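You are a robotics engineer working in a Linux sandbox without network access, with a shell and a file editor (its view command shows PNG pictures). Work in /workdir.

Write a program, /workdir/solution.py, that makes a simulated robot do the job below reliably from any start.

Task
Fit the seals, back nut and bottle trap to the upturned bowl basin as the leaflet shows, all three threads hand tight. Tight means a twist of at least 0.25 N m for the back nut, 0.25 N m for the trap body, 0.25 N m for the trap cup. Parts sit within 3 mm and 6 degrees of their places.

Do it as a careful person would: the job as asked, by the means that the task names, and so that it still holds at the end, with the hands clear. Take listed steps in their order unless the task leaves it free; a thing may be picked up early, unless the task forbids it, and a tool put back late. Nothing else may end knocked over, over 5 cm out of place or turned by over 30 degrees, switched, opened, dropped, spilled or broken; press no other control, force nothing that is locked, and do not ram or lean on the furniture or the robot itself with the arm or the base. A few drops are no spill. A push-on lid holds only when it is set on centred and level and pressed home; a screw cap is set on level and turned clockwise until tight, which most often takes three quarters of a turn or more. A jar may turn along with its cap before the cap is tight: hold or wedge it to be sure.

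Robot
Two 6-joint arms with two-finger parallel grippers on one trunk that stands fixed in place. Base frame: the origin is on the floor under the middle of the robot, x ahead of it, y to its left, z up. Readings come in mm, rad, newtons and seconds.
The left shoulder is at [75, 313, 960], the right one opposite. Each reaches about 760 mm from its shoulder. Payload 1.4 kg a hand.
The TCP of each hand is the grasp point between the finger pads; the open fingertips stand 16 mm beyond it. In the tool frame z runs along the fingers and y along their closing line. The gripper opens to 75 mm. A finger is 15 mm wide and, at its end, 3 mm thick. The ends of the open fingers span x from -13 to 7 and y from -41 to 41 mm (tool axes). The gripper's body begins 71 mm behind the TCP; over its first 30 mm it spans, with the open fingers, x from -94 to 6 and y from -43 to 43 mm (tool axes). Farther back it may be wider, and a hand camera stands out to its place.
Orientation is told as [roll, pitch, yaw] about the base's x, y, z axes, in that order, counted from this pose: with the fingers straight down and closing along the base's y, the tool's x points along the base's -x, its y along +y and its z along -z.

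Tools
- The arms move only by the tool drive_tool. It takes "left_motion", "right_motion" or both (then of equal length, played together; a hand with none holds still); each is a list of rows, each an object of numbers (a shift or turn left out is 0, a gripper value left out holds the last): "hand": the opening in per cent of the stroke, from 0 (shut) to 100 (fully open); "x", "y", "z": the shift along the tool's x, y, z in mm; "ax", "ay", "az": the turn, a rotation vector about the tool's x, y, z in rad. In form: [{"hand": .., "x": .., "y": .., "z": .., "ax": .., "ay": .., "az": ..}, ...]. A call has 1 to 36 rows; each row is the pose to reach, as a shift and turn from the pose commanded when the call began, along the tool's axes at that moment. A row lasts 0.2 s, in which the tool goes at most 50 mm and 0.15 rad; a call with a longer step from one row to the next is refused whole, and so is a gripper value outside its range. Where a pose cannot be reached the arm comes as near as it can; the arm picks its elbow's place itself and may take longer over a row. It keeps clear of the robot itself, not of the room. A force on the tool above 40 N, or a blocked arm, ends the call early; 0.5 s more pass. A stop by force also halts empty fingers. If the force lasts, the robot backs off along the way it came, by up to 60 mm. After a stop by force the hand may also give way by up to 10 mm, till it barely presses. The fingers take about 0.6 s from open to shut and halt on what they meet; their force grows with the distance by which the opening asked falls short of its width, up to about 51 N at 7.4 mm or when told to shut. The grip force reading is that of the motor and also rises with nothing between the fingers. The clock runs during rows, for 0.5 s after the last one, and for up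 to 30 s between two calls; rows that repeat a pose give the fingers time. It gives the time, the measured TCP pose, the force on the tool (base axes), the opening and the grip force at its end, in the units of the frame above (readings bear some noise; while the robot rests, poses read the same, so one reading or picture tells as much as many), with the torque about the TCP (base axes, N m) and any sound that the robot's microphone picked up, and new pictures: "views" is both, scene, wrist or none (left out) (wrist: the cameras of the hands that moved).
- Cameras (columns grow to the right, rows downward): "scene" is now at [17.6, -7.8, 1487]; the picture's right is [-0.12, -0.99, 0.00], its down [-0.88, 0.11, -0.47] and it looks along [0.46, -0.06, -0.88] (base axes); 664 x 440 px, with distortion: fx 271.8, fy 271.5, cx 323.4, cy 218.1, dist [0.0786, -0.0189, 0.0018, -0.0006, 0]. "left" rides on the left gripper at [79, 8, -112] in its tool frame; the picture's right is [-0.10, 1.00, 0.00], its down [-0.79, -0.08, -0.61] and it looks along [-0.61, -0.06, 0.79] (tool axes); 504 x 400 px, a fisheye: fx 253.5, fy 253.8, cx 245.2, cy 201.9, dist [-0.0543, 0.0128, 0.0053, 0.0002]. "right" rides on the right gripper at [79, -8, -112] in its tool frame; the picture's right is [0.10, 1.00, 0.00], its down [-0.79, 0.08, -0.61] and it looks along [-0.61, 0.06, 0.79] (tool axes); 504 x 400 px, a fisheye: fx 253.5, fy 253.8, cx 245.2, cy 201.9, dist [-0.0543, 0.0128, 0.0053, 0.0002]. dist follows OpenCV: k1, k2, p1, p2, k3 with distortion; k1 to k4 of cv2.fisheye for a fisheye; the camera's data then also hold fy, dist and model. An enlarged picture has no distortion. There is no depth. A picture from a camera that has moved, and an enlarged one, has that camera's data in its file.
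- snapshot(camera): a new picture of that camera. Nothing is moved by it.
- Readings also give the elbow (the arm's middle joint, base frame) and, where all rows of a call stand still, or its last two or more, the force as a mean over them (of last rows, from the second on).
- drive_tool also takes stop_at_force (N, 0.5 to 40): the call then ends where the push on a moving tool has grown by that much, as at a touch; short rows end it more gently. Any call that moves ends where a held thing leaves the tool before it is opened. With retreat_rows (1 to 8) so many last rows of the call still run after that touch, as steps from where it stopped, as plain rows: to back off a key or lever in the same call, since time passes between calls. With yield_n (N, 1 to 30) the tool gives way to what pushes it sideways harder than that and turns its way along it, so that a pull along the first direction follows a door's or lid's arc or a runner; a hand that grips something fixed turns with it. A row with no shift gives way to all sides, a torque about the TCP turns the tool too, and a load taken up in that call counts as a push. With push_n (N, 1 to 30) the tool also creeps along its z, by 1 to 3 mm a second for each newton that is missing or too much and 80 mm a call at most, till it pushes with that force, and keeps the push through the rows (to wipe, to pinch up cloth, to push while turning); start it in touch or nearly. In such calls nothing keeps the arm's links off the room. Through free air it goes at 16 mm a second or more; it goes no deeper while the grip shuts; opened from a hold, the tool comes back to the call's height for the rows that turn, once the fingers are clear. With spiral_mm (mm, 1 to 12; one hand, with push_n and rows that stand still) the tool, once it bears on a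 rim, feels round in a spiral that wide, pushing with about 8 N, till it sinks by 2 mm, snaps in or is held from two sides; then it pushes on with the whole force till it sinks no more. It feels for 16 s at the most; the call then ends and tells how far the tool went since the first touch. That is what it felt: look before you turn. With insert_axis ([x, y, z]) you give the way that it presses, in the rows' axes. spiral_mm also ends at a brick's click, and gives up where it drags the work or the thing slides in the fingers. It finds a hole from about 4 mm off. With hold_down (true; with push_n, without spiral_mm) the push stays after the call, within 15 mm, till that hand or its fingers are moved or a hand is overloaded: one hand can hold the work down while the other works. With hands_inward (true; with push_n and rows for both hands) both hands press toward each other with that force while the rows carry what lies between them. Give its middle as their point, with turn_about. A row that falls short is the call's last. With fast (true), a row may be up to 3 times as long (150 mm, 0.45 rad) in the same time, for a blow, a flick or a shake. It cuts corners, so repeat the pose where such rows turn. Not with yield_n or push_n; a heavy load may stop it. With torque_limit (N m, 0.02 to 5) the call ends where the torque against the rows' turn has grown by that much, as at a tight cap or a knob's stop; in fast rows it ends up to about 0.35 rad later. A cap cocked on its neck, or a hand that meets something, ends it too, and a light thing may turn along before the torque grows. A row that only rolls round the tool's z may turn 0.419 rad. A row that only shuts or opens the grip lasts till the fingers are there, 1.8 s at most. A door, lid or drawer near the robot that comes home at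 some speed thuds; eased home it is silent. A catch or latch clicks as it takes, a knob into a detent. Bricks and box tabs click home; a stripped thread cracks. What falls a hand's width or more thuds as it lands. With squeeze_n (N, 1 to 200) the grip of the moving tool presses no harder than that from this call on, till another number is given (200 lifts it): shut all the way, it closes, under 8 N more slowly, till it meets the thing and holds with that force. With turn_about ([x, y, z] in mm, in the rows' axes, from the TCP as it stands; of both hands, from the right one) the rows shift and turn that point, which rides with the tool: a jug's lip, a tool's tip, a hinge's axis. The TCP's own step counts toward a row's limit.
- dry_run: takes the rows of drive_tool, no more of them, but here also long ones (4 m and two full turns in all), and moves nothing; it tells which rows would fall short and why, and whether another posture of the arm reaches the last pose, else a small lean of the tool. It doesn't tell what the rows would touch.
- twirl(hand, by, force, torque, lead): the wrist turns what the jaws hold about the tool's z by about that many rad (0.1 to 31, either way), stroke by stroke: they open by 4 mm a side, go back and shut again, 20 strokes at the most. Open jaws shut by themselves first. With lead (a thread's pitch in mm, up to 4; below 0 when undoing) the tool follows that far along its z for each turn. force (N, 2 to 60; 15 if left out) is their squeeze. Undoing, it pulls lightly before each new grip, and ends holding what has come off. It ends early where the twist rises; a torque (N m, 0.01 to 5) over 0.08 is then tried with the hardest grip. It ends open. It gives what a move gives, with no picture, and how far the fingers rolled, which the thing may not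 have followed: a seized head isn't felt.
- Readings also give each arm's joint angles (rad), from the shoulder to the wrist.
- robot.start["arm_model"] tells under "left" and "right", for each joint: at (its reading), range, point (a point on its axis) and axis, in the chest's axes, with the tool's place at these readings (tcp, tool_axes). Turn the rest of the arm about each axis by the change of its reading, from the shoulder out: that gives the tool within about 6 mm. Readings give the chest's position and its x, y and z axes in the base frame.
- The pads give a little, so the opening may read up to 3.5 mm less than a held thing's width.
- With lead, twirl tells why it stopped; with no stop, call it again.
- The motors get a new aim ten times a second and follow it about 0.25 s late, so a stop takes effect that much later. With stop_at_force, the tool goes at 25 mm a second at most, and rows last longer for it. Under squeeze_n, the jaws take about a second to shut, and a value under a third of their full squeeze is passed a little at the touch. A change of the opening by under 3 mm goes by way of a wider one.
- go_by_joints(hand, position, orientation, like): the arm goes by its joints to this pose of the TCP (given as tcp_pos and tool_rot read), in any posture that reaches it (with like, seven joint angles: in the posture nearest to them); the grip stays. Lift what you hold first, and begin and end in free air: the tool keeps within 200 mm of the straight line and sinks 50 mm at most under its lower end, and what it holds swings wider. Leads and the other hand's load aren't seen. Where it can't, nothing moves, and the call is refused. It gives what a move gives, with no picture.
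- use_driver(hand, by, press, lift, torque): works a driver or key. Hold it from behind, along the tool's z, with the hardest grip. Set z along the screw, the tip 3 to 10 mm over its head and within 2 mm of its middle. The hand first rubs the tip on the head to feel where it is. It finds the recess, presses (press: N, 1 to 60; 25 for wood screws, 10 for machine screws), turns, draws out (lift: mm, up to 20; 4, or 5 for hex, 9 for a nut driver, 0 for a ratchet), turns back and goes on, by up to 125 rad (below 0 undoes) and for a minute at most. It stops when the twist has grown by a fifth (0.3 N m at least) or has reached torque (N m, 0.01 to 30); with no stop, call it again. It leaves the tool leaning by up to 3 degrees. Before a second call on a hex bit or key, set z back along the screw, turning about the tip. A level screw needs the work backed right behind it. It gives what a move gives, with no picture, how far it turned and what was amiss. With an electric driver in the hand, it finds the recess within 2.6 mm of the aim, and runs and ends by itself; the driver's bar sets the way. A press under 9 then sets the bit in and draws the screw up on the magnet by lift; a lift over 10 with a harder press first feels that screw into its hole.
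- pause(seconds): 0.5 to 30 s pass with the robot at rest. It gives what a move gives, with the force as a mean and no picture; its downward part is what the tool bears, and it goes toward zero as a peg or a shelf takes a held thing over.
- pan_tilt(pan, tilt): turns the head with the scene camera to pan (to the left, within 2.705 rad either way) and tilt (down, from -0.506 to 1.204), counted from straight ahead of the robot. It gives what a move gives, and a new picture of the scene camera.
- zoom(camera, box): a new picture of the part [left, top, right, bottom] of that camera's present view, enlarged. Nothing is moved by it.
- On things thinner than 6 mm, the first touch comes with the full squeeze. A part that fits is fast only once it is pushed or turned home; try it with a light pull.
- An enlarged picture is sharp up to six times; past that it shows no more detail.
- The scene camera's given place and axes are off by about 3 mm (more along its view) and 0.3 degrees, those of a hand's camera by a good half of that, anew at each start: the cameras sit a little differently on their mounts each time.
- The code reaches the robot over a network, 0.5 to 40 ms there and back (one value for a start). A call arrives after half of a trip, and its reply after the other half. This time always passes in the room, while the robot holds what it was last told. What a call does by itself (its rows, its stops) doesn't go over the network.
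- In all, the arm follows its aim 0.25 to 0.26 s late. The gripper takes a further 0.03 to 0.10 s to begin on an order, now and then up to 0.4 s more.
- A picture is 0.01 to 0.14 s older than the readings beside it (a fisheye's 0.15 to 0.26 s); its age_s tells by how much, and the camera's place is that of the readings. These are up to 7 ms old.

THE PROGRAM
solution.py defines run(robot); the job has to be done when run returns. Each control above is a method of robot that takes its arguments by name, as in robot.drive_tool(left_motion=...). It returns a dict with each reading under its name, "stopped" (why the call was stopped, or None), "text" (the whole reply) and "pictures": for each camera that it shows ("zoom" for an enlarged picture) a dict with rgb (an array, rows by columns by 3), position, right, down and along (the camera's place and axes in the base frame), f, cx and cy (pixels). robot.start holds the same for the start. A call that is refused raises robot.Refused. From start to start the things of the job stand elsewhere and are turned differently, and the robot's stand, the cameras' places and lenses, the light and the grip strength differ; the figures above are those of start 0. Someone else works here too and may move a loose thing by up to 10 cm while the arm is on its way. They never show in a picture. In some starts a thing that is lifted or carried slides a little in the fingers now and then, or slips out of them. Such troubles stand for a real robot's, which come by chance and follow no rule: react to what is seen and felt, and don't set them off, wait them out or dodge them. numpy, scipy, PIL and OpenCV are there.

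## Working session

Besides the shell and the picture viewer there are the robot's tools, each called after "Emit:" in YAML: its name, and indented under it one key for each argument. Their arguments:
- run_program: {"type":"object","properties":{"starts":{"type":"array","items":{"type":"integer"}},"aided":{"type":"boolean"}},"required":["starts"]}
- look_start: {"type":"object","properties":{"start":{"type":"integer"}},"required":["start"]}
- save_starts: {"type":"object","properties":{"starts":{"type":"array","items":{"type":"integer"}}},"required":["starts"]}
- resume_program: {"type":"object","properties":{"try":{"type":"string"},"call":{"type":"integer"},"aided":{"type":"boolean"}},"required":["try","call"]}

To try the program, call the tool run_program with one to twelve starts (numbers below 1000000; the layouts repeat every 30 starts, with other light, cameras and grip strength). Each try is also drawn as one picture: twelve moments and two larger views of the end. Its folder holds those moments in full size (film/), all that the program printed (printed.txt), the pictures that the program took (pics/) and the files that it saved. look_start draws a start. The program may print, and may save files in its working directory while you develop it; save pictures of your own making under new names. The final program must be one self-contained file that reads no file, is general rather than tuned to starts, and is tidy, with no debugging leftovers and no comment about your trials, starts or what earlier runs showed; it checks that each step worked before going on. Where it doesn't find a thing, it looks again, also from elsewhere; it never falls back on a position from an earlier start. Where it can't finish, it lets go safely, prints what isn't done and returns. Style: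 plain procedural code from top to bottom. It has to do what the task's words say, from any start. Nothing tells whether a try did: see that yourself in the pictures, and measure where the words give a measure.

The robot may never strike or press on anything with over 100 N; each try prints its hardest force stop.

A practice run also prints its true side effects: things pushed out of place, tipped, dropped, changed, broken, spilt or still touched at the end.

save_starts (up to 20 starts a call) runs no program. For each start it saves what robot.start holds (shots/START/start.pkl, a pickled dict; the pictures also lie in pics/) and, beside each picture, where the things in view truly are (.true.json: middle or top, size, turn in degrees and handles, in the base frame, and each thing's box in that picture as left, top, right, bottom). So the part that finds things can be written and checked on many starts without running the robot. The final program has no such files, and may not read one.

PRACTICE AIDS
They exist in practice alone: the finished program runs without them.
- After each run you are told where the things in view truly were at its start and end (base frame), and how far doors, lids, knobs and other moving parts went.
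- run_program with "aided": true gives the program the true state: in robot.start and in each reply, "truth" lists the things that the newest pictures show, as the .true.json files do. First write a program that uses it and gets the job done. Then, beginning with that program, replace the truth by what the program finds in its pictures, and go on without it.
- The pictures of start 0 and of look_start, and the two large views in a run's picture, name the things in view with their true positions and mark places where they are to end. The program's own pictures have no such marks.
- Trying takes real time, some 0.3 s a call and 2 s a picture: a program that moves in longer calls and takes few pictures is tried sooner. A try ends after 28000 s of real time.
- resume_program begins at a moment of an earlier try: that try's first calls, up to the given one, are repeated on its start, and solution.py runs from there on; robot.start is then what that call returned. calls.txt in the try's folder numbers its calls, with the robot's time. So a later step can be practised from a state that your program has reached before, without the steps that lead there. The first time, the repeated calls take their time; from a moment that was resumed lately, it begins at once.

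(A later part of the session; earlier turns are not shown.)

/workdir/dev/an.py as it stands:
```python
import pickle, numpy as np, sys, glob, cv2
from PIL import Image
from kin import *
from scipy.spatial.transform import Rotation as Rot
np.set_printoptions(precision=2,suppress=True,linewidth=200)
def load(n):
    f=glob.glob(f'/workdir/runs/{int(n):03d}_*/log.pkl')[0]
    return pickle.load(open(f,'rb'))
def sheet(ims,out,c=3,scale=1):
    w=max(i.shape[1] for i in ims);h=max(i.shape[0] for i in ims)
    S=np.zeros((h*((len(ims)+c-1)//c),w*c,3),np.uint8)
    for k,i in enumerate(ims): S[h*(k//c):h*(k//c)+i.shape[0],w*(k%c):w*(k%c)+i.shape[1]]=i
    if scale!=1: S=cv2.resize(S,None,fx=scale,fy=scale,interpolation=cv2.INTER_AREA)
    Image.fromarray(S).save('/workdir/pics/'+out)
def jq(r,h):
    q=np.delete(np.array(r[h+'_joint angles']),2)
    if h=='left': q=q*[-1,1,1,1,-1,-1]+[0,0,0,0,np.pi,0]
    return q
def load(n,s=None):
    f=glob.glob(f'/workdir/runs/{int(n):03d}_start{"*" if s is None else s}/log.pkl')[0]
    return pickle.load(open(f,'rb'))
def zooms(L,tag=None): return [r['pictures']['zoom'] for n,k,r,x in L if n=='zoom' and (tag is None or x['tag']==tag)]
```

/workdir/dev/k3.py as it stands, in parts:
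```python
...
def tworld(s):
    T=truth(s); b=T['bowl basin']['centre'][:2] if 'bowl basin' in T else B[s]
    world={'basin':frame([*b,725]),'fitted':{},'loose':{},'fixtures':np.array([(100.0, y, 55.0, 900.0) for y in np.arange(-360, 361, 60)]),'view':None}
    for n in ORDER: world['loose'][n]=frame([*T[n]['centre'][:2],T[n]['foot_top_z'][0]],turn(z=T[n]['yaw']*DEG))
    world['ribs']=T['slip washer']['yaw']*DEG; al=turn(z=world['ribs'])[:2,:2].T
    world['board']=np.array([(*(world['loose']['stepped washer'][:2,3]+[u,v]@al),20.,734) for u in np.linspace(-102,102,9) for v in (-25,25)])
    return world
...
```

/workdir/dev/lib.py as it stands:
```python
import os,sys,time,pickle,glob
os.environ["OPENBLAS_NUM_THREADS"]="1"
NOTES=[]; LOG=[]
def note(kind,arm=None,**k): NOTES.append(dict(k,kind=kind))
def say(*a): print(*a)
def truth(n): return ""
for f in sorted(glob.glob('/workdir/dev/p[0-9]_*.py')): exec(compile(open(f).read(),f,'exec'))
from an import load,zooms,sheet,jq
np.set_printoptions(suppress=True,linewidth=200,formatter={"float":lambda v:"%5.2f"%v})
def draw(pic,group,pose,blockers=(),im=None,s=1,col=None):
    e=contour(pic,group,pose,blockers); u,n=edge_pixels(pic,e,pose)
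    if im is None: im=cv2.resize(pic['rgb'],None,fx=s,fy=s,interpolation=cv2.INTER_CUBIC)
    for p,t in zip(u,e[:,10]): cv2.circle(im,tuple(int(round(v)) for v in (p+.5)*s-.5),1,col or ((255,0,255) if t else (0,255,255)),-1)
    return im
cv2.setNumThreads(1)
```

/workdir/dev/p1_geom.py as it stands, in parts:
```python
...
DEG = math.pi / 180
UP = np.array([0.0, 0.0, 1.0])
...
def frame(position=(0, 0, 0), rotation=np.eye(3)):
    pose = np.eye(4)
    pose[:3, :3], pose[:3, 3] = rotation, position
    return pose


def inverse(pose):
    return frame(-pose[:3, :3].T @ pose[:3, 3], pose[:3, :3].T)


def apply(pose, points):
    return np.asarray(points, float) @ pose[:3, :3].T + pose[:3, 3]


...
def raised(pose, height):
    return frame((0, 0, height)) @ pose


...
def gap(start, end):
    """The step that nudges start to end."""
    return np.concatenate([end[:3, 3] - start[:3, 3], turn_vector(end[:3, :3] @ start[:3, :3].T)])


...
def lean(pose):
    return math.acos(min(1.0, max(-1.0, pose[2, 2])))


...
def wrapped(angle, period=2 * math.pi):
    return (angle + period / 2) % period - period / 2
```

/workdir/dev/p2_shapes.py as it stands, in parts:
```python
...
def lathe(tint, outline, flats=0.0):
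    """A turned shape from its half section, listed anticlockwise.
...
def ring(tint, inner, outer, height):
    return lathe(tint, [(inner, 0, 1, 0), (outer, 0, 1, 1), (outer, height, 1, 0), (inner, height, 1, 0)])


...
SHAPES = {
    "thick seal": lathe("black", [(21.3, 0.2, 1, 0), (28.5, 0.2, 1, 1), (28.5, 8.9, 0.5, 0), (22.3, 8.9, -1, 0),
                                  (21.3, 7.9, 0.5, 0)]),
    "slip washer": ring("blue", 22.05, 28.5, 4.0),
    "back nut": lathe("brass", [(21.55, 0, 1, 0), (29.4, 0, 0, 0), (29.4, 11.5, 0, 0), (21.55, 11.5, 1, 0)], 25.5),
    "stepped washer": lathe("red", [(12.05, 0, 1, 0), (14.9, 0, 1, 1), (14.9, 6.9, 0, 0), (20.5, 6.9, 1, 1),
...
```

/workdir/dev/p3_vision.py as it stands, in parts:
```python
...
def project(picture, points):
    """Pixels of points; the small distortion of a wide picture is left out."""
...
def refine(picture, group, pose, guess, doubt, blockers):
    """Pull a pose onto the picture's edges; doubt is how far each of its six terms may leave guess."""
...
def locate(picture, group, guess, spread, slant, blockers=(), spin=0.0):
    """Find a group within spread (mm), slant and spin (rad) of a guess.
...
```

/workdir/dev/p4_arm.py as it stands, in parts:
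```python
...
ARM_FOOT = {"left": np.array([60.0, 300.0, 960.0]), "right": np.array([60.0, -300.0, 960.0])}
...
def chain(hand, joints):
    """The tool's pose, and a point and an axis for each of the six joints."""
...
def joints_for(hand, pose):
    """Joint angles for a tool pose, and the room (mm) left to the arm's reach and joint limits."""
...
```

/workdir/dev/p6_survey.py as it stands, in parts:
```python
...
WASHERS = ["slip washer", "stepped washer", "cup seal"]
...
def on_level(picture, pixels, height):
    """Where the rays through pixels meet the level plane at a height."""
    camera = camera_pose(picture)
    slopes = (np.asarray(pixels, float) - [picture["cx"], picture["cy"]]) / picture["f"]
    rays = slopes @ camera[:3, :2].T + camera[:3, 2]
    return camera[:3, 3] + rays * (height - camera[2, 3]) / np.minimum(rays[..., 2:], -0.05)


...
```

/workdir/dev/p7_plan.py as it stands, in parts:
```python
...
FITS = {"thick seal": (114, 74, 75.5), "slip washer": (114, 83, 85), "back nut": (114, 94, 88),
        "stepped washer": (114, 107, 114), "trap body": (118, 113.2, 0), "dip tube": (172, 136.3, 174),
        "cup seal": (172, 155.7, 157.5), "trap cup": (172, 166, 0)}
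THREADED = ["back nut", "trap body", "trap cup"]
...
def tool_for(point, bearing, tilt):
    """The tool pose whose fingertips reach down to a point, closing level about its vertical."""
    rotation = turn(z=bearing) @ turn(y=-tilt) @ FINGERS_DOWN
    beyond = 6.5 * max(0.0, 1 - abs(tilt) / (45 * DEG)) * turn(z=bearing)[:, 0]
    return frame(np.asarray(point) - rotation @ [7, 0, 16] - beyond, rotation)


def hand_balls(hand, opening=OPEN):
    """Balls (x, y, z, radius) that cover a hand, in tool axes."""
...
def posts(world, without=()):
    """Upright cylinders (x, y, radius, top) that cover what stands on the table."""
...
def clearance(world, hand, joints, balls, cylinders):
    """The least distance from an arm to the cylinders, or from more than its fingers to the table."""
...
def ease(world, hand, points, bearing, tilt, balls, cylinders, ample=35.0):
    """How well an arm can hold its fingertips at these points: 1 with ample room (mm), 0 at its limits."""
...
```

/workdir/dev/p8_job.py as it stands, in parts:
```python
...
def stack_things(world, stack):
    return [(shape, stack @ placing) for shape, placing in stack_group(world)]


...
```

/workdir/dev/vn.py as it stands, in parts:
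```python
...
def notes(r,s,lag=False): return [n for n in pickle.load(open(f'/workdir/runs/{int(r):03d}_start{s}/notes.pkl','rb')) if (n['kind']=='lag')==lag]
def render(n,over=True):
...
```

```bash
cd /workdir/dev && cat > w3.py <<'E'
from vn import *
for s in (0,122,133,143):
    for i,n in enumerate(notes(18,s)):
        if n['kind']!='fitted' or n['name'] in THREADED: continue
        shape=SHAPES[n['name']]; stack=n['stack']; B=[({'tint':'plain','opening':n['opening']},n['tool'])]+stack_things({'fitted':n['fitted']},stack)
        placing=frame(UP*FITS[n['name']][1]); o=f"{s} {i} {n['name']:15s}"
        for xy,l in ((.3,.005),(1,.02),(2,.04)):
            fits=[refine(n['pic'],[(shape,frame())],stack@raised(placing,up),stack@placing,np.array([xy,xy,5,l,l,.2]),B) for up in (-3,0,3)]
            seen,q,_=max(fits,key=lambda f:f[1]); P=inverse(stack)@seen
            o+=f" | {q:.2f} {P[:3,3]-placing[:3,3]} {lean(P)/DEG:.1f}"
        seen,q,_=locate(n['pic'],[(shape,frame())],stack@placing,4,1.4*DEG,B); P=inverse(stack)@seen
        print(o+f" | {q:.2f} {P[:3,3]-placing[:3,3]} {lean(P)/DEG:.1f}")
E
python3 w3.py
```

```text
0 17 thick seal      | 0.84 [ 0.23  0.12  0.41] 0.0 | 0.91 [ 0.63 -0.14  0.02] 0.2 | 0.91 [ 0.75 -0.25 -0.07] 0.4 | 0.91 [ 0.77 -0.26 -0.11] 0.4
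0 30 slip washer     | 0.85 [ 0.22  0.36 -0.43] 0.1 | 0.89 [ 0.07  0.62 -0.09] 0.2 | 0.90 [ 0.01  0.68 -0.02] 0.2 | 0.90 [-0.02  0.71  0.01] 0.1
0 93 stepped washer  | 0.72 [ 0.08 -0.06  0.48] 0.1 | 0.86 [ 0.59 -0.41  0.11] 0.4 | 0.90 [ 1.05 -0.85 -0.28] 0.2 | 0.90 [ 1.26 -1.04 -0.45] 0.1
0 138 dip tube        | 0.41 [ 0.18 -0.28 -0.50] 0.3 | 0.61 [ 0.69 -0.32 -0.73] 0.7 | 0.64 [ 1.14 -0.16 -1.15] 0.8 | 0.66 [ 1.76  0.17 -1.34] 0.4
0 155 dip tube        | 0.49 [ 0.21 -0.34 -1.03] 0.3 | 0.63 [ 0.58 -0.33 -0.97] 0.7 | 0.66 [ 0.89 -0.32 -1.25] 0.8 | 0.65 [ 1.38 -0.11 -1.37] 0.4
0 172 dip tube        | 0.58 [ 0.11 -0.14 -0.87] 0.1 | 0.65 [ 0.45 -0.04 -0.83] 0.6 | 0.66 [ 0.72  0.14 -1.14] 0.8 | 0.65 [ 1.24  0.47 -1.27] 0.4
0 189 cup seal        | 0.75 [-0.07 -0.01  0.99] 0.0 | 0.77 [-0.24 -0.09  1.29] 0.2 | 0.77 [-0.29 -0.12  1.37] 0.2 | 0.77 [-0.32 -0.14  1.38] 0.2
122 25 thick seal      | 0.80 [ 0.13 -0.05  0.55] 0.0 | 0.84 [ 0.51  0.00  0.06] 0.0 | 0.84 [ 0.62  0.03 -0.04] 0.2 | 0.85 [ 0.64  0.03 -0.07] 0.1
122 40 slip washer     | 0.71 [-0.11 -0.04 -0.94] 0.0 | 0.84 [-0.81 -0.24 -0.16] 0.2 | 0.85 [-1.01 -0.29 -0.00] 0.1 | 0.85 [-1.11 -0.31  0.06] 0.1
122 79 stepped washer  | 0.93 [ 0.07  0.00 -0.48] 0.1 | 0.93 [ 0.24  0.04 -0.62] 0.1 | 0.93 [ 0.35  0.07 -0.70] 0.1 | 0.93 [ 0.42  0.08 -0.75] 0.0
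122 124 dip tube        | 0.61 [ 0.05 -0.20 -1.23] 0.2 | 0.66 [ 0.31 -0.20 -1.10] 0.5 | 0.67 [ 0.41 -0.20 -1.32] 0.7 | 0.65 [ 0.79 -0.21 -1.32] 0.3
122 137 cup seal        | 0.63 [-0.09 -0.01  1.06] 0.0 | 0.68 [-0.50 -0.07  1.71] 0.2 | 0.68 [-0.59 -0.09  1.84] 0.2 | 0.68 [-0.63 -0.10  1.86] 0.2
133 19 thick seal      | 0.91 [ 0.11  0.07  0.15] 0.0 | 0.91 [ 0.28 -0.02  0.09] 0.2 | 0.91 [ 0.35 -0.06  0.06] 0.3 | 0.91 [ 0.35 -0.06  0.05] 0.3
133 32 slip washer     | 0.80 [ 0.20  0.38 -0.52] 0.1 | 0.91 [-0.06  0.75 -0.14] 0.2 | 0.91 [-0.19  0.84 -0.05] 0.2 | 0.91 [-0.24  0.88 -0.01] 0.1
133 156 stepped washer  | 0.95 [ 0.14  0.16 -0.09] 0.0 | 0.96 [ 0.36  0.11 -0.17] 0.0 | 0.97 [ 0.54  0.00 -0.25] 0.0 | 0.97 [ 0.63 -0.05 -0.29] 0.1
133 242 dip tube        | 0.60 [ 0.02  0.02 -0.28] 0.1 | 0.61 [ 0.20  0.03 -0.43] 0.5 | 0.62 [ 0.38  0.12 -0.54] 0.8 | 0.63 [ 0.97  0.56 -0.62] 0.5
133 277 cup seal        | 0.70 [ 0.12  0.26  0.57] 0.1 | 0.83 [-0.22  0.67  0.98] 0.1 | 0.83 [-0.37  0.78  1.09] 0.1 | 0.83 [-0.42  0.81  1.11] 0.0
143 15 thick seal      | 0.92 [ 0.25  0.29 -0.35] 0.1 | 0.93 [ 0.27  0.37 -0.20] 0.3 | 0.93 [ 0.28  0.37 -0.17] 0.4 | 0.93 [ 0.27  0.38 -0.19] 0.3
143 28 slip washer     | 0.90 [ 0.31  0.35 -0.35] 0.1 | 0.92 [ 0.28  0.49 -0.19] 0.1 | 0.93 [ 0.27  0.52 -0.16] 0.2 | 0.92 [ 0.25  0.53 -0.15] 0.1
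143 67 stepped washer  | 0.93 [-0.01  0.10 -0.49] 0.0 | 0.93 [ 0.05  0.14 -0.55] 0.0 | 0.93 [ 0.09  0.17 -0.58] 0.0 | 0.93 [ 0.12  0.18 -0.60] 0.0
143 116 dip tube        | 0.59 [-0.12  0.28 -0.38] 0.2 | 0.68 [ 0.20  0.62 -0.85] 0.8 | 0.71 [ 0.41  0.87 -1.22] 1.0 | 0.71 [ 1.06  1.26 -1.40] 0.5
143 127 cup seal        | 0.36 [-0.04  0.01 -1.35] 0.0 | 0.49 [-1.06 -0.47  0.37] 0.3 | 0.62 [-1.79 -0.88  1.52] 0.2 | 0.63 [-1.92 -0.94  1.64] 0.0
143 144 cup seal        | 0.48 [ 0.14 -0.31  0.48] 0.0 | 0.69 [-0.34 -0.82  1.40] 0.2 | 0.69 [-0.46 -0.87  1.56] 0.3 | 0.68 [-0.49 -0.89  1.58] 0.2
143 158 cup seal        | 0.57 [-0.04 -0.11  0.51] 0.0 | 0.64 [-0.53 -0.34  1.37] 0.3 | 0.66 [-0.66 -0.40  1.56] 0.3 | 0.66 [-0.72 -0.43  1.60] 0.2
```

```bash
cd /workdir/dev && rm -f ../pics/a.png && python3 vn.py 18 143 116r 116 127r 127 158r 158 && grep -h "fitted cup seal\|fitted dip\|fitted trap cup" ../runs/018_start*/trace.txt | cut -c1-130 | head -40
```

```text
1000s c503 n138   fitted dip tube [0.18 -0.28 135.80] -0.18 0.41 T[535.0, -51.0] z136 yaw107 tilt0
1084s c551 n155   fitted dip tube [0.21 -0.34 135.27] -1.23 0.49 T[535.0, -51.0] z136 yaw105 tilt0
1166s c600 n172   fitted dip tube [0.11 -0.14 135.43] -3.38 0.58 T[535.0, -51.0] z136 yaw105 tilt0
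1242s c643 n189   fitted cup seal [-0.07 -0.01 156.69] 0.12 0.75 T[535.0, -50.0] z156 yaw-116 tilt0
1293s c666 n200   fitted trap cup [0.12 0.06 165.30] -4.47 0.73 T[535.0, -50.0] z167 yaw55 tilt0
1300s c668 n202   fitted trap cup [-0.10 0.33 165.54] -2.50 0.74 T[535.0, -50.0] z167 yaw55 tilt0
1304s c670 n204   fitted trap cup [-0.14 0.12 166.15] -3.02 0.67 T[535.0, -50.0] z167 yaw55 tilt0
1362s c693 n206   fitted trap cup [-0.17 0.14 163.89] 11.07 0.70 T[535.0, -50.0] z165 yaw59 tilt0
1420s c715 n208   fitted trap cup [-0.12 0.12 161.52] 10.46 0.72 T[535.0, -50.0] z162 yaw63 tilt0
1494s c748 n210   fitted trap cup [0.06 0.07 159.71] 13.80 0.68 T[535.0, -50.0] z160 yaw68 tilt0
1505s c756 n212   fitted trap cup [0.07 0.06 159.77] 78.83 0.76 T[535.0, -50.0] z160 yaw48 tilt0
983s c484 n124   fitted dip tube [0.05 -0.20 135.07] 0.04 0.61 T[534.0, -201.0] z136 yaw-11 tilt0
1038s c512 n137   fitted cup seal [-0.09 -0.01 156.76] -0.13 0.63 T[536.0, -200.0] z156 yaw-125 tilt0
1185s c608 n158   fitted trap cup [0.10 0.01 166.11] -0.64 0.77 T[535.0, -200.0] z167 yaw66 tilt0
1192s c610 n160   fitted trap cup [0.01 0.02 167.39] 4.74 0.61 T[535.0, -200.0] z167 yaw66 tilt0
1196s c612 n162   fitted trap cup [-0.30 0.06 166.62] 7.01 0.70 T[535.0, -200.0] z167 yaw66 tilt0
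1266s c636 n164   fitted trap cup [-0.17 0.03 163.47] -18.82 0.63 T[535.0, -200.0] z164 yaw-48 tilt0
1334s c658 n166   fitted trap cup [-0.24 0.08 160.51] -16.68 0.67 T[535.0, -200.0] z161 yaw-162 tilt0
1378s c684 n168   fitted trap cup [-0.02 0.01 159.76] 73.31 0.71 T[535.0, -200.0] z160 yaw55 tilt0
1782s c1084 n242   fitted dip tube [0.02 0.02 136.02] -1.71 0.60 T[631.0, -1.0] z136 yaw-72 tilt0
1976s c1216 n277   fitted cup seal [0.12 0.26 156.27] 0.61 0.70 T[633.0, 0.0] z156 yaw-154 tilt0
2043s c1250 n290   fitted trap cup [-0.14 0.38 166.41] 1.05 0.77 T[632.0, 0.0] z167 yaw40 tilt0
2048s c1252 n292   fitted trap cup [-0.34 0.54 166.50] 2.47 0.75 T[632.0, 0.0] z167 yaw40 tilt0
2052s c1254 n294   fitted trap cup [0.00 -0.01 164.51] 3.69 0.59 T[632.0, 0.0] z167 yaw40 tilt0
2101s c1281 n296   fitted trap cup [-0.02 0.05 163.40] 45.26 0.62 T[632.0, 0.0] z166 yaw-118 tilt0
2148s c1306 n298   fitted trap cup [-0.02 -0.02 160.21] 41.71 0.58 T[632.0, 0.0] z165 yaw85 tilt0
2209s c1342 n300   fitted trap cup [0.06 -0.01 160.16] 48.32 0.66 T[632.0, 0.0] z164 yaw-72 tilt0
2265s c1374 n302   fitted trap cup [-0.02 -0.04 160.30] 43.44 0.73 T[632.0, 0.0] z163 yaw135 tilt0
2317s c1404 n304   fitted trap cup [-0.06 0.12 160.12] 41.23 0.62 T[632.0, 0.0] z162 yaw-21 tilt0
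2375s c1438 n306   fitted trap cup [0.09 -0.10 160.03] 44.62 0.63 T[632.0, 0.0] z161 yaw-172 tilt0
2437s c1474 n308   fitted trap cup [-0.13 0.10 155.58] 44.15 0.59 T[632.0, 0.0] z160 yaw41 tilt0
2448s c1482 n310   fitted trap cup [0.01 0.02 159.77] 66.38 0.53 T[632.0, 0.0] z160 yaw28 tilt0
909s c452 n116   fitted dip tube [-0.12 0.28 135.92] 0.82 0.59 T[534.0, -99.0] z136 yaw-92 tilt0
972s c485 n127   fitted cup seal [-0.04 0.01 154.35] -1.01 0.36 T[533.0, -101.0] z156 yaw-125 tilt0
1043s c523 n144   fitted cup seal [0.14 -0.31 156.18] -0.72 0.48 T[535.0, -101.0] z156 yaw-123 tilt0
1113s c566 n158   fitted cup seal [-0.04 -0.11 156.21] -0.98 0.57 T[534.0, -100.0] z156 yaw-124 tilt0
1208s c626 n175   fitted trap cup [0.13 0.12 165.86] -1.70 0.69 T[534.0, -100.0] z167 yaw-106 tilt0
1215s c628 n177   fitted trap cup [-0.11 0.39 165.79] -3.49 0.70 T[534.0, -100.0] z167 yaw-106 tilt0
1220s c630 n179   fitted trap cup [-0.08 0.17 166.25] -4.93 0.69 T[534.0, -100.0] z167 yaw-106 tilt0
1280s c653 n181   fitted trap cup [-0.09 0.19 163.92] 12.53 0.74 T[534.0, -100.0] z165 yaw-104 tilt0
```

View /workdir/pics/a.png

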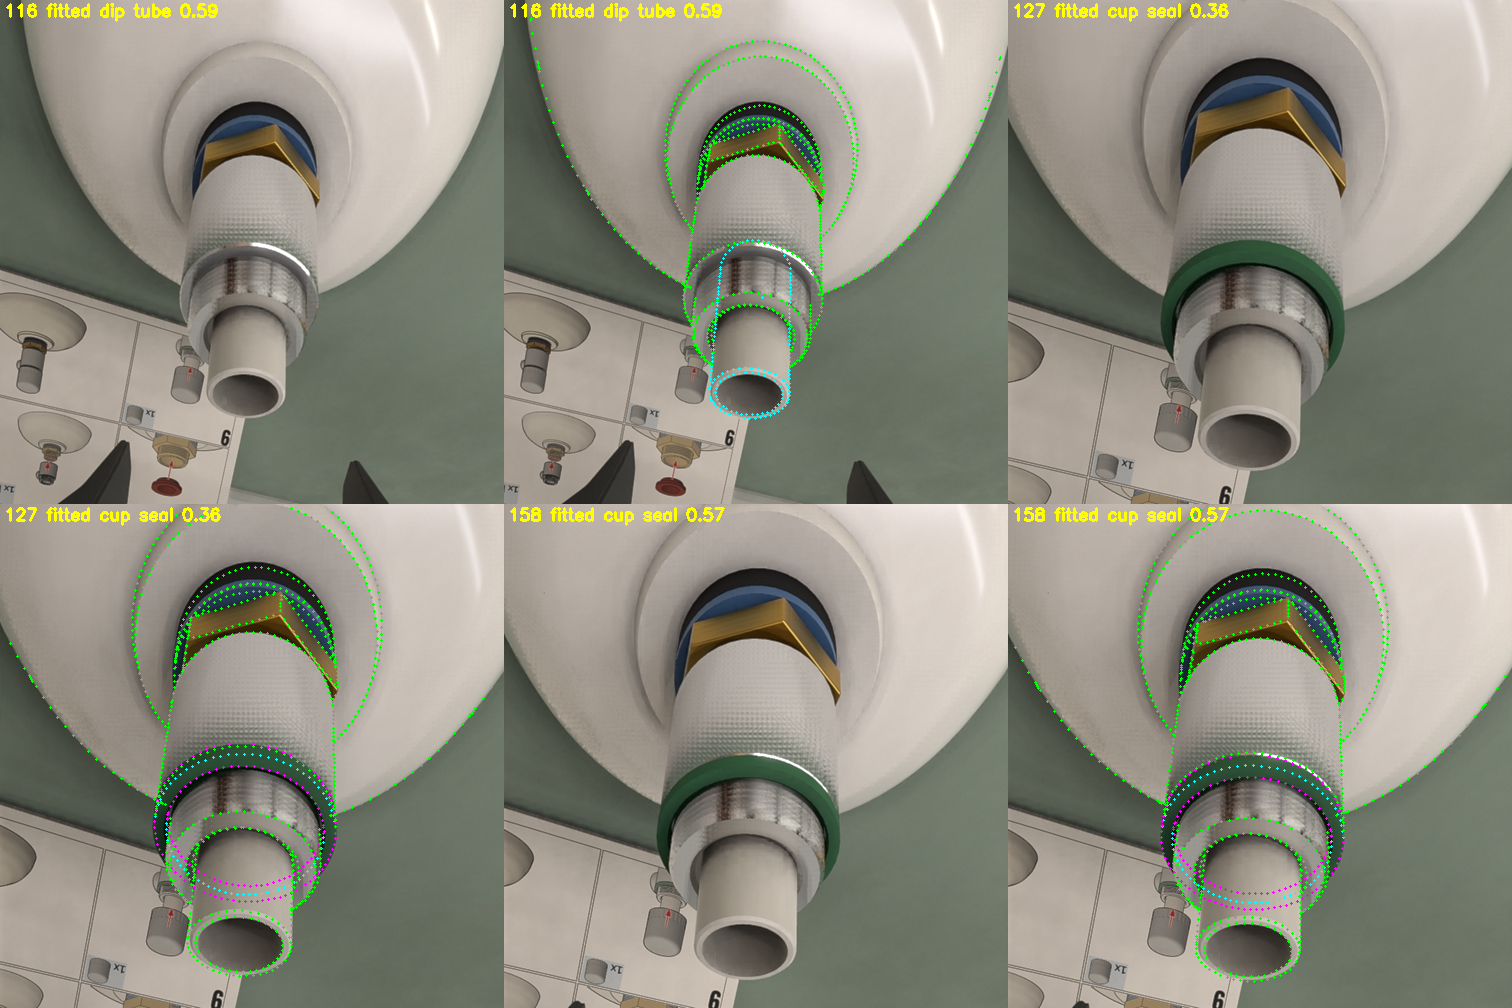

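```bash
cd /workdir/dev && grep -h -A8 '"dip tube"' ../shots/0/pics/000_scene.true.json | head -0; python3 - <<'E'
import json
for t in json.load(open('/workdir/shots/0/pics/000_scene.true.json'))['things']: print(t['name'],t.get('size'),t.get('foot_top_z'))
E
cat > w4.py <<'E'
from vn import *
import lib
N=[n for s in (0,122,133,143) for n in notes(18,s) if n['kind'] in('held','part','fitted') and n['name']=='dip tube']
print(len(N))
def shape(p):
    ri,ro,h,c,ci=p
    return lathe("plain",[(ri,0,1,0),(ro-c,0,0,0),(ro,c,1,1),(ro,h-c,.5,0),(ro-c,h,.5,0),(ri+ci,h,.5,0),(ri,h-ci,.5,0)]) if c>0 else ring("plain",ri,ro,h)
def ev(S,verbose=False):
    out={}
    for n in N:
        B=[({'tint':'plain','opening':n['opening']},n['tool'])]
        if n['kind']=='fitted': B+=stack_things({'fitted':n['fitted']},n['stack'])
        g=n['seen'] if n['kind']!='fitted' else n['stack']@frame(UP*136.3)
        seen,q,_=refine(n['pic'],[(S,frame())],n['seen'],g,np.array([3,3,3,.05,.05,.1]) if n['kind']!='fitted' else np.array([1,1,5,.02,.02,.2]),B)
        out.setdefault(n['kind'],[]).append(np.r_[q,gap(g,seen)[:3]])
    return {k:np.mean(v,0) for k,v in out.items()}
for p in [(12.2,14.5,61.9,0,0),(11.7,14.3,61.9,0,0),(11.7,14.0,61.9,0,0),(11.7,14.5,62,.8,.5),(11.7,14.5,62,1.1,.3),(11.4,14.4,62,.8,.8),(11.7,14.3,62,.6,.6),(12,14.5,62,1,.1)]:
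    print(p,ev(shape(p)))
E
python3 w4.py; python3 - <<'E'
import sys; sys.path.insert(0,'/workdir/dev')
import os; os.chdir('/workdir/dev')
from vn import *
N=[n for s in (0,143) for n in notes(18,s) if n['kind'] in('held','part') and n['name']=='dip tube']
ims=[]
for n in (N[1],N[2],N[3]):
    u=project(n['pic'],apply(n['seen'],UP*55)).astype(int); a=n['pic']['rgb'][max(0,u[1]-90):u[1]+90,max(0,u[0]-90):u[0]+90]; b=render(n)[max(0,u[1]-90):u[1]+90,max(0,u[0]-90):u[0]+90]
    ims+=[cv2.resize(x,(504,504),interpolation=cv2.INTER_CUBIC) for x in (a,b)]
sheet(ims,'a.png',3,1)
E
```

```text
thick seal [57.0, 57.0, 9.0] [725.0, 734.0]
slip washer [57.0, 57.0, 4.0] [740.0, 744.0]
stepped washer [41.0, 41.0, 11.0] [740.0, 751.0]
dip tube [29.0, 29.0, 62.0] [725.0, 787.0]
cup seal [55.0, 55.0, 4.0] [740.0, 744.0]
back nut [51.0, 59.0, 12.0] [725.0, 737.0]
trap body [55.0, 68.0, 66.0] [725.0, 791.0]
trap cup [57.0, 57.0, 53.0] [725.0, 778.0]
bowl basin [236.0, 236.0, 114.0] [725.0, 839.0]
washer board [234.0, 80.0, 15.0] [725.0, 740.0]
62
(12.2, 14.5, 61.9, 0, 0) {'part': array([ 0.74, -0.03, -0.03, -0.00]), 'held': array([ 0.68, -0.03, -0.02,  0.11]), 'fitted': array([ 0.64,  0.39, -0.03, -0.81])}
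(11.7, 14.3, 61.9, 0, 0) {'part': array([ 0.73, -1.04, -0.12,  1.21]), 'held': array([ 0.68, -0.55, -0.21,  0.47]), 'fitted': array([ 0.64, -0.02, -0.22,  0.14])}
(11.7, 14.0, 61.9, 0, 0) {'part': array([ 0.64, -2.10, -0.02,  2.31]), 'held': array([ 0.61, -1.57, -0.65,  1.43]), 'fitted': array([ 0.57, -0.22, -0.28,  0.35])}
(11.7, 14.5, 62, 0.8, 0.5) {'part': array([ 0.78, -0.91, -0.14,  0.38]), 'held': array([ 0.68, -0.54, -0.26,  0.14]), 'fitted': array([ 0.70,  0.26, -0.09, -0.54])}
(11.7, 14.5, 62, 1.1, 0.3) {'part': array([ 0.72, -1.14, -0.15,  0.57]), 'held': array([ 0.64, -0.76, -0.37,  0.11]), 'fitted': array([ 0.72,  0.18, -0.13, -0.23])}
(11.4, 14.4, 62, 0.8, 0.8) {'part': array([ 0.78, -1.35, -0.18,  0.77]), 'held': array([ 0.70, -0.92, -0.40,  0.42]), 'fitted': array([ 0.70,  0.18, -0.12, -0.49])}
(11.7, 14.3, 62, 0.6, 0.6) {'part': array([ 0.73, -1.38, -0.12,  1.02]), 'held': array([ 0.68, -1.11, -0.47,  0.62]), 'fitted': array([ 0.63,  0.02, -0.19, -0.21])}
(12, 14.5, 62, 1, 0.1) {'part': array([ 0.81, -1.04, -0.12,  0.40]), 'held': array([ 0.66, -0.79, -0.40,  0.32]), 'fitted': array([ 0.79,  0.28, -0.09, -0.48])}
```

View /workdir/pics/a.png

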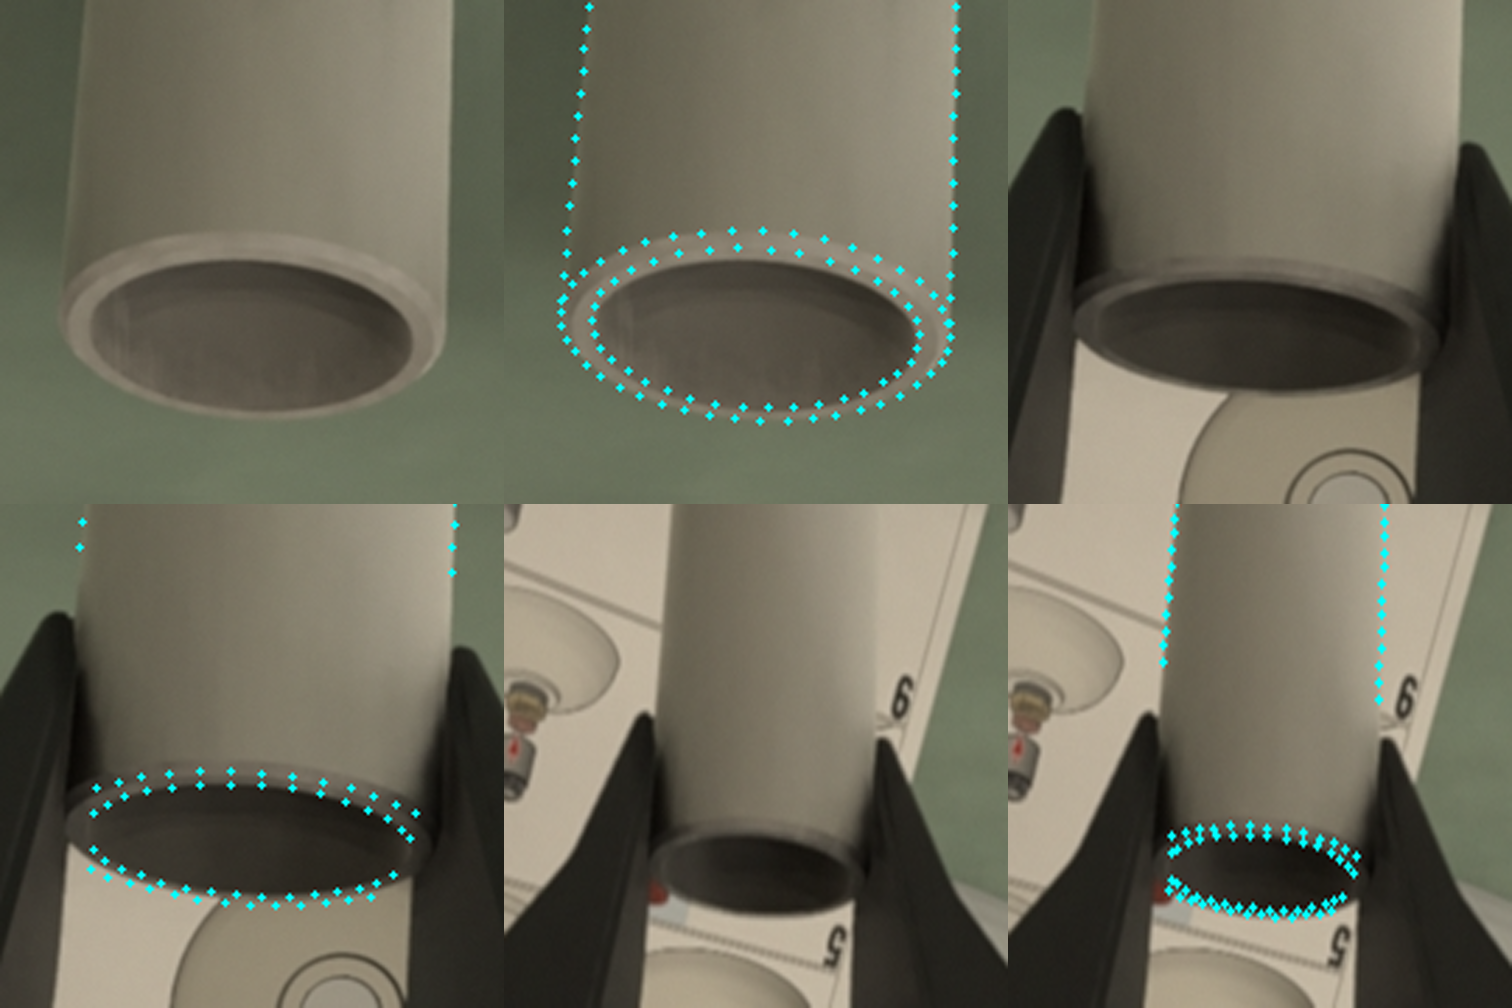

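```bash
cd /workdir/dev && python3 - <<'E'
exec(open('w4.py').read().split('for p in [')[0])
for tag,o in dict(
 a=[(12,0,0,0),(13.5,0,0,0),(14.5,1,1,1),(14.5,61,.5,0),(13.5,62,.5,0),(12,62,1,0)],
 b=[(12,0,0,0),(14.5,0,1,1),(14.5,61,.5,0),(13.5,62,.5,0),(12,62,1,0)],
 c=[(12,0,0,0),(13.5,0,0,0),(14.5,1,1,1),(14.5,61,-1,0),(13.5,62,-1,0),(12,62,1,0)],
 d=[(12,0,0,0),(13.5,0,0,0),(14.45,1,1,1),(14.45,61,-1,0),(13.5,62,-1,0),(11.9,62,1,0)],
 e=[(12,0,0,0),(14.5,0,1,1),(14.5,61,-1,0),(13.5,62,-1,0),(12,62,1,0)],
 ).items(): print(tag,ev(lathe('plain',o)))
E
python3 - <<'E'
import k3
from lib import *
w=k3.tworld(29); n='slip washer'; print({k:v[:3,3] for k,v in w['loose'].items()},w['basin'][:3,3],w['ribs']/DEG)
place=w['loose'][n]; cyl=posts(w,[n]); cy2=cyl[:-13]
for hand in ARM_FOOT:
  balls=hand_balls(hand)
  for tilt in (-30,-15,0,10,17.5,30,45,60):
    o=[]
    for b in w['ribs']+np.arange(45,360,90)*DEG:
        r=[joints_for(hand,tool_for(place[:3,3]+UP*h,b,tilt*DEG)) for h in (-3,39)]
        o.append((round(wrapped(b)/DEG),round(min(x[1] for x in r)),round(min(clearance(w,hand,x[0],balls,cyl) for x in r)),round(min(clearance(w,hand,x[0],balls,cy2) for x in r))))
    print(hand,tilt,o)
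E
ls ../shots/29/pics; grep -n "FAIL\|Trying" ../runs/017_start89/printed.txt ../runs/017_start119/printed.txt | head
```

```text
62
a {'part': array([ 0.82, -1.00, -0.12,  0.47]), 'held': array([ 0.68, -0.69, -0.33,  0.24]), 'fitted': array([ 0.81,  0.26, -0.11, -0.45])}
b {'part': array([ 0.84, -0.42, -0.04,  0.37]), 'held': array([ 0.72, -0.05, -0.03,  0.37]), 'fitted': array([ 0.81,  0.26, -0.10, -0.46])}
c {'part': array([ 0.84, -0.93, -0.10,  0.48]), 'held': array([ 0.71, -0.83, -0.42,  0.42]), 'fitted': array([ 0.81,  0.26, -0.11, -0.45])}
d {'part': array([ 0.86, -1.25, -0.10,  0.75]), 'held': array([ 0.73, -0.93, -0.44,  0.50]), 'fitted': array([ 0.81,  0.17, -0.15, -0.24])}
e {'part': array([ 0.89, -0.28,  0.02,  0.34]), 'held': array([ 0.76,  0.01,  0.01,  0.29]), 'fitted': array([ 0.81,  0.27, -0.10, -0.45])}
{'thick seal': array([412.00, 195.00, 725.00]), 'slip washer': array([212.00, 258.00, 740.00]), 'back nut': array([284.00, 37.00, 725.00]), 'stepped washer': array([264.00, 204.00, 740.00]), 'trap body': array([699.00, -133.00, 725.00]), 'dip tube': array([358.00, -77.00, 725.00]), 'cup seal': array([316.00, 149.00, 740.00]), 'trap cup': array([684.00, -262.00, 725.00])} [520.00 25.00 725.00] -46.0
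left -30 [(-1, 60, -2, -2), (89, 39, -7, 32), (179, -85, -71, 32), (-91, 64, -7, -2)]
left -15 [(-1, 67, -2, 4), (89, 25, -6, 30), (179, -53, -65, 30), (-91, 44, -9, 4)]
left 0 [(-1, 40, -36, 16), (89, 20, -6, 27), (179, -74, -40, 27), (-91, 29, -7, 16)]
left 10 [(-1, 23, -46, 20), (89, 23, -8, 27), (179, -82, -22, 26), (-91, 23, -8, 20)]
left 17.5 [(-1, 11, -45, 22), (89, 15, -7, 24), (179, -87, -8, 24), (-91, 20, -5, 22)]
left 30 [(-1, -10, -54, 25), (89, -11, -7, 20), (179, -92, 19, 20), (-91, 22, -8, 25)]
left 45 [(-1, -29, -63, 12), (89, -41, -6, 16), (179, -98, 16, 16), (-91, 2, -6, 27)]
left 60 [(-1, -216, -86, -26), (89, -67, -7, -1), (179, -102, -1, -1), (-91, -40, -6, -1)]
right -30 [(-1, -107, -8, 17), (89, -209, -52, 38), (179, -24, -86, 32), (-91, -81, -7, -2)]
right -15 [(-1, -82, -31, 31), (89, -153, -40, 34), (179, -28, -66, 32), (-91, -81, -9, 4)]
right 0 [(-1, -60, -48, 45), (89, -90, -27, 11), (179, -38, -47, 36), (-91, -82, -8, 16)]
right 10 [(-1, -48, -45, 38), (89, -48, -17, 1), (179, -48, -34, 43), (-91, -84, -19, 1)]
right 17.5 [(-1, -40, -49, 34), (89, -17, -11, 15), (179, -57, -23, 49), (-91, -86, -28, 9)]
right 30 [(-1, -30, -69, 30), (89, 37, -7, 20), (179, -74, -7, 48), (-91, -130, -39, 40)]
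right 45 [(-1, -23, -58, 27), (89, 97, -6, 16), (179, -101, 8, 13), (-91, -185, -45, 41)]
right 60 [(-1, -23, -80, -1), (89, 91, -7, -1), (179, -133, -20, -20), (-91, -237, -50, 14)]
000_left.json
000_left.png
000_left.true.json
000_right.json
000_right.png
000_right.true.json
000_scene.json
000_scene.png
000_scene.true.json
```

View /workdir/shots/29/pics/000_scene.png

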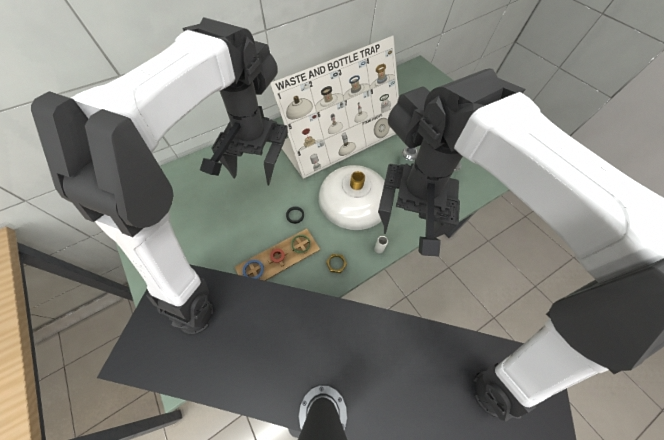

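```bash
cd /workdir/dev && python3 - <<'E'
from lib import *
S=pickle.load(open('../shots/29/start.pkl','rb')); p=S['pictures']['scene']
K=np.array([[p['f'],0,p['cx']],[0,p['fy'],p['cy']],[0,0,1]])
def ray(u,z):
    v=cv2.undistortPoints(np.array([[u]],float),K,np.array(p['dist'],float),P=K)[0,0]; return on_level(p,v,z)
for z in (880,893,900):
    print(z,[ray(u,z)[:2] for u in [(195,266),(250,279),(335,298),(480,322),(98,378),(300,416)]])
print(ray((187,318),893),ray((497,392),893),ray((187,318),930))
L=load(17,89); print([l[0] for l in L][:12])
E
cat ../runs/017_start89/printed.txt | tail -5 | cut -c1-300; ls ../runs/017_start89/film
```

```text
880 [array([154.10, 340.85]), array([151.85, 211.36]), array([152.66, 19.73]), array([174.94, -274.54]), array([-76.26, 414.01]), array([-56.46, 39.57])]
893 [array([151.17, 333.86]), array([148.97, 207.15]), array([149.76, 19.62]), array([171.57, -268.36]), array([-74.26, 405.46]), array([-54.88, 39.03])]
900 [array([149.59, 330.10]), array([147.41, 204.88]), array([148.20, 19.56]), array([169.75, -265.03]), array([-73.18, 400.86]), array([-54.03, 38.74])]
[48.76 300.90 893.00] [59.49 -289.58 893.00] [46.80 283.08 930.00]
['start', 'go_by_joints', 'drive_tool', 'go_by_joints', 'drive_tool', 'pan_tilt', 'zoom', 'zoom', 'zoom', 'zoom', 'zoom', 'zoom']
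basin [ 2.91 -0.29 -4.69] 38 13
[1, 1, 0, 1, 6, 0, 0, 1]
00_0s.png
01_7s.png
02_7s.png
03_8s.png
04_15s.png
05_15s.png
06_28s.png
07_28s.png
08_34s.png
09_45s.png
10_45s.png
11_45s.png
```

```bash
cd /workdir/dev && rm -f ../pics/a.png && python3 - <<'E'
from lib import *
ims=[]
for s,h in ((29,'left'),(29,'right'),(3,'left')):
    S=pickle.load(open(f'../shots/{s}/start.pkl','rb')); p=S['pictures']['scene']
    K=np.array([[p['f'],0,p['cx']],[0,p['fy'],p['cy']],[0,0,1]]); rgb=cv2.undistort(p['rgb'],K,np.array(p['dist'],float))
    tool=chain(h,jq(S,h))[0]; c=project(p,apply(tool,(0,0,-70))).astype(int); x0,y0=max(0,c[0]-75),max(0,c[1]-75)
    im=cv2.resize(np.uint8(255*(rgb[y0:y0+150,x0:x0+150]/255)**.55),(504,504),interpolation=cv2.INTER_CUBIC); im2=im.copy()
    for b in hand_balls(h):
        w=apply(tool,b[:3]); u=(project(p,w)-[x0,y0]+.5)*3.36; cv2.circle(im2,tuple(u.astype(int)),max(2,int(b[3]*3.36*p['f']/((w-p['position'])@p['along']))),(255,255,0),1)
    ims.append((im,im2))
sheet([a for a,b in ims]+[b for a,b in ims],'a.png',3,1)
E
```

```text
(no output)
```

View /workdir/pics/a.png

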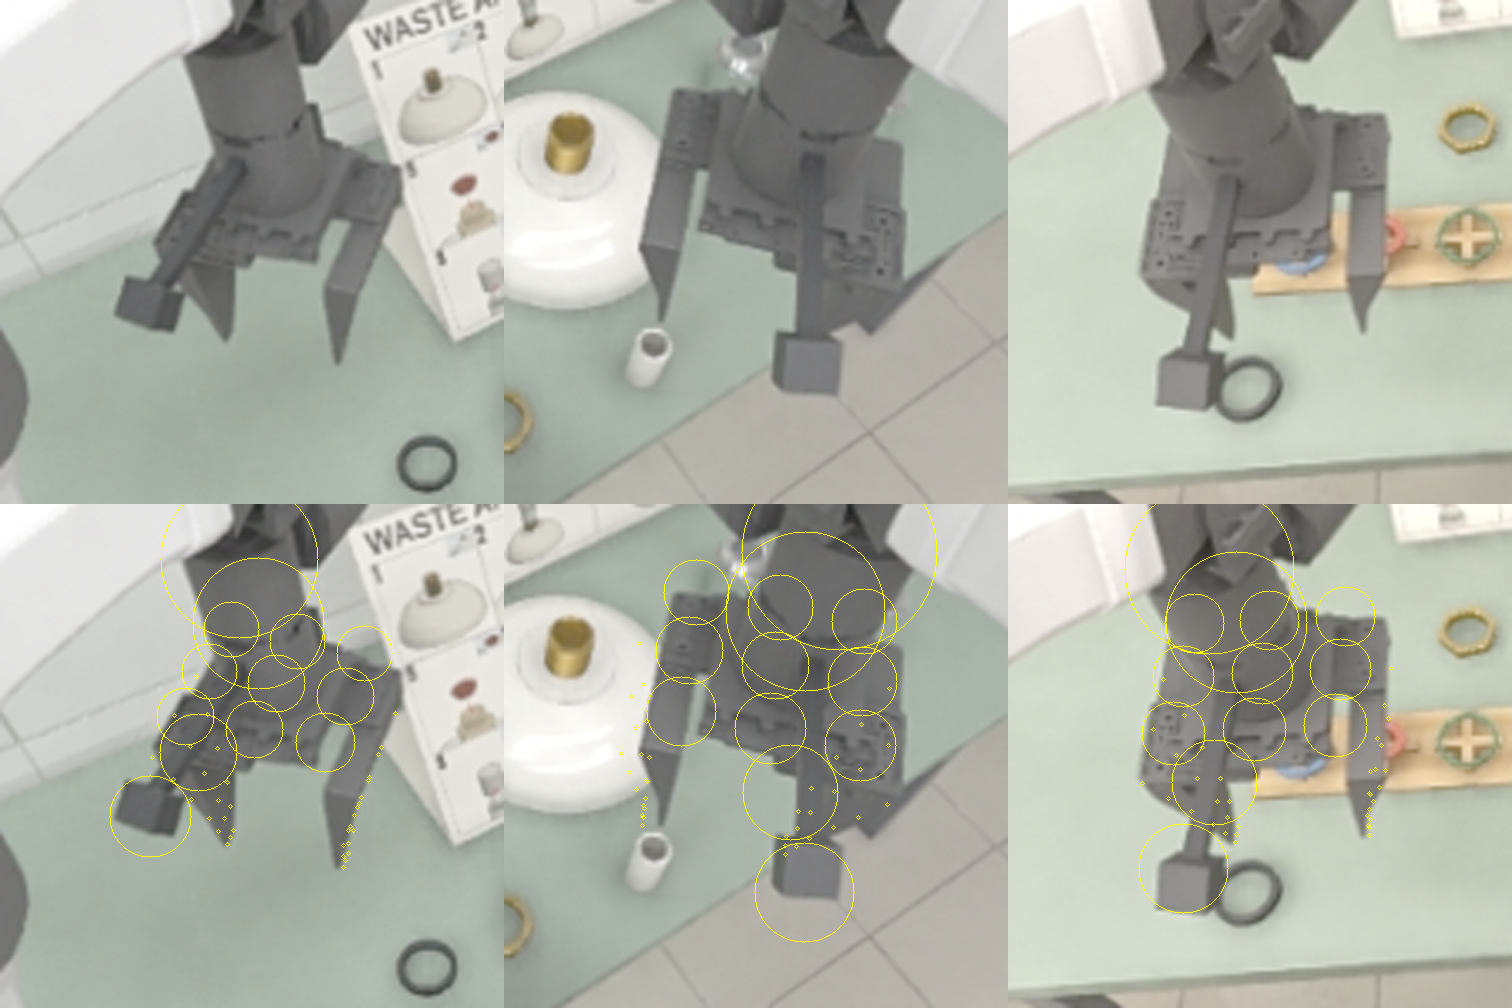

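```bash
cd /workdir/dev && rm -f ../pics/a.png && python3 - <<'E'
import k3
from vn import *
w=k3.tworld(29); n='slip washer'; w['fixtures'][:,0]=95; del w['loose']['thick seal']
place=w['loose'][n]; cyl=posts(w,[n])
for hand in ARM_FOOT:
  balls=hand_balls(hand)
  for tilt in (-25,-20,-15,-10,0,10,17.5,25,35,45,55):
    e=[(ease(w,hand,[place[:3,3]+UP*h for h in (-1,39)],b*DEG,tilt*DEG,balls,cyl),b) for b in range(-180,180,5)]
    print(hand,tilt,[(round(float(a),2),b) for a,b in e if a>0.02])
N=[x for x in notes(18,133) if x['kind']=='part' and x['name'] in WASHERS]
sheet([render(x,False) for x in (N[1],N[3],N[-1])],'a.png',3,1)
E
```

```text
left -25 [(0.1, -80), (0.21, -75), (0.27, -70), (0.44, -65), (0.66, -60), (0.91, -55), (0.93, -50), (0.94, -45), (0.95, -40), (0.84, -35), (0.6, -30), (0.39, -25), (0.25, -20), (0.23, -15), (0.04, -10), (0.17, 25), (0.23, 30), (0.3, 35), (0.33, 40), (0.34, 45), (0.37, 50), (0.43, 55), (0.47, 60), (0.51, 65), (0.31, 70), (0.13, 75)]
left -20 [(0.03, -80), (0.21, -75), (0.41, -70), (0.62, -65), (0.75, -60), (0.9, -55), (0.93, -50), (0.94, -45), (0.93, -40), (0.85, -35), (0.78, -30), (0.6, -25), (0.48, -20), (0.32, -15), (0.13, -10), (0.16, 25), (0.25, 30), (0.3, 35), (0.34, 40), (0.33, 45), (0.35, 50), (0.4, 55), (0.45, 60), (0.36, 65), (0.2, 70), (0.06, 75)]
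left -15 [(0.06, -75), (0.23, -70), (0.42, -65), (0.64, -60), (0.81, -55), (0.68, -50), (0.54, -45), (0.41, -40), (0.3, -35), (0.2, -30), (0.11, -25), (0.04, -20), (0.11, 50), (0.23, 55), (0.36, 60), (0.24, 65), (0.11, 70), (0.02, 75)]
left -10 [(0.06, -70), (0.22, -65), (0.41, -60), (0.51, -55), (0.32, -50), (0.13, -45), (0.03, 55), (0.22, 60), (0.13, 65), (0.06, 70)]
left 0 [(0.04, -55), (0.04, 75)]
left 10 []
left 17.5 []
left 25 []
left 35 []
left 45 []
left 55 []
right -25 [(0.18, -45)]
right -20 [(0.13, -45)]
right -15 []
right -10 []
right 0 []
right 10 []
right 17.5 []
right 25 []
right 35 [(0.05, 130)]
right 45 [(0.04, 110), (0.18, 115), (0.34, 120), (0.45, 125), (0.44, 130), (0.36, 135), (0.08, 140)]
right 55 [(0.07, 100), (0.26, 105), (0.21, 110)]
```

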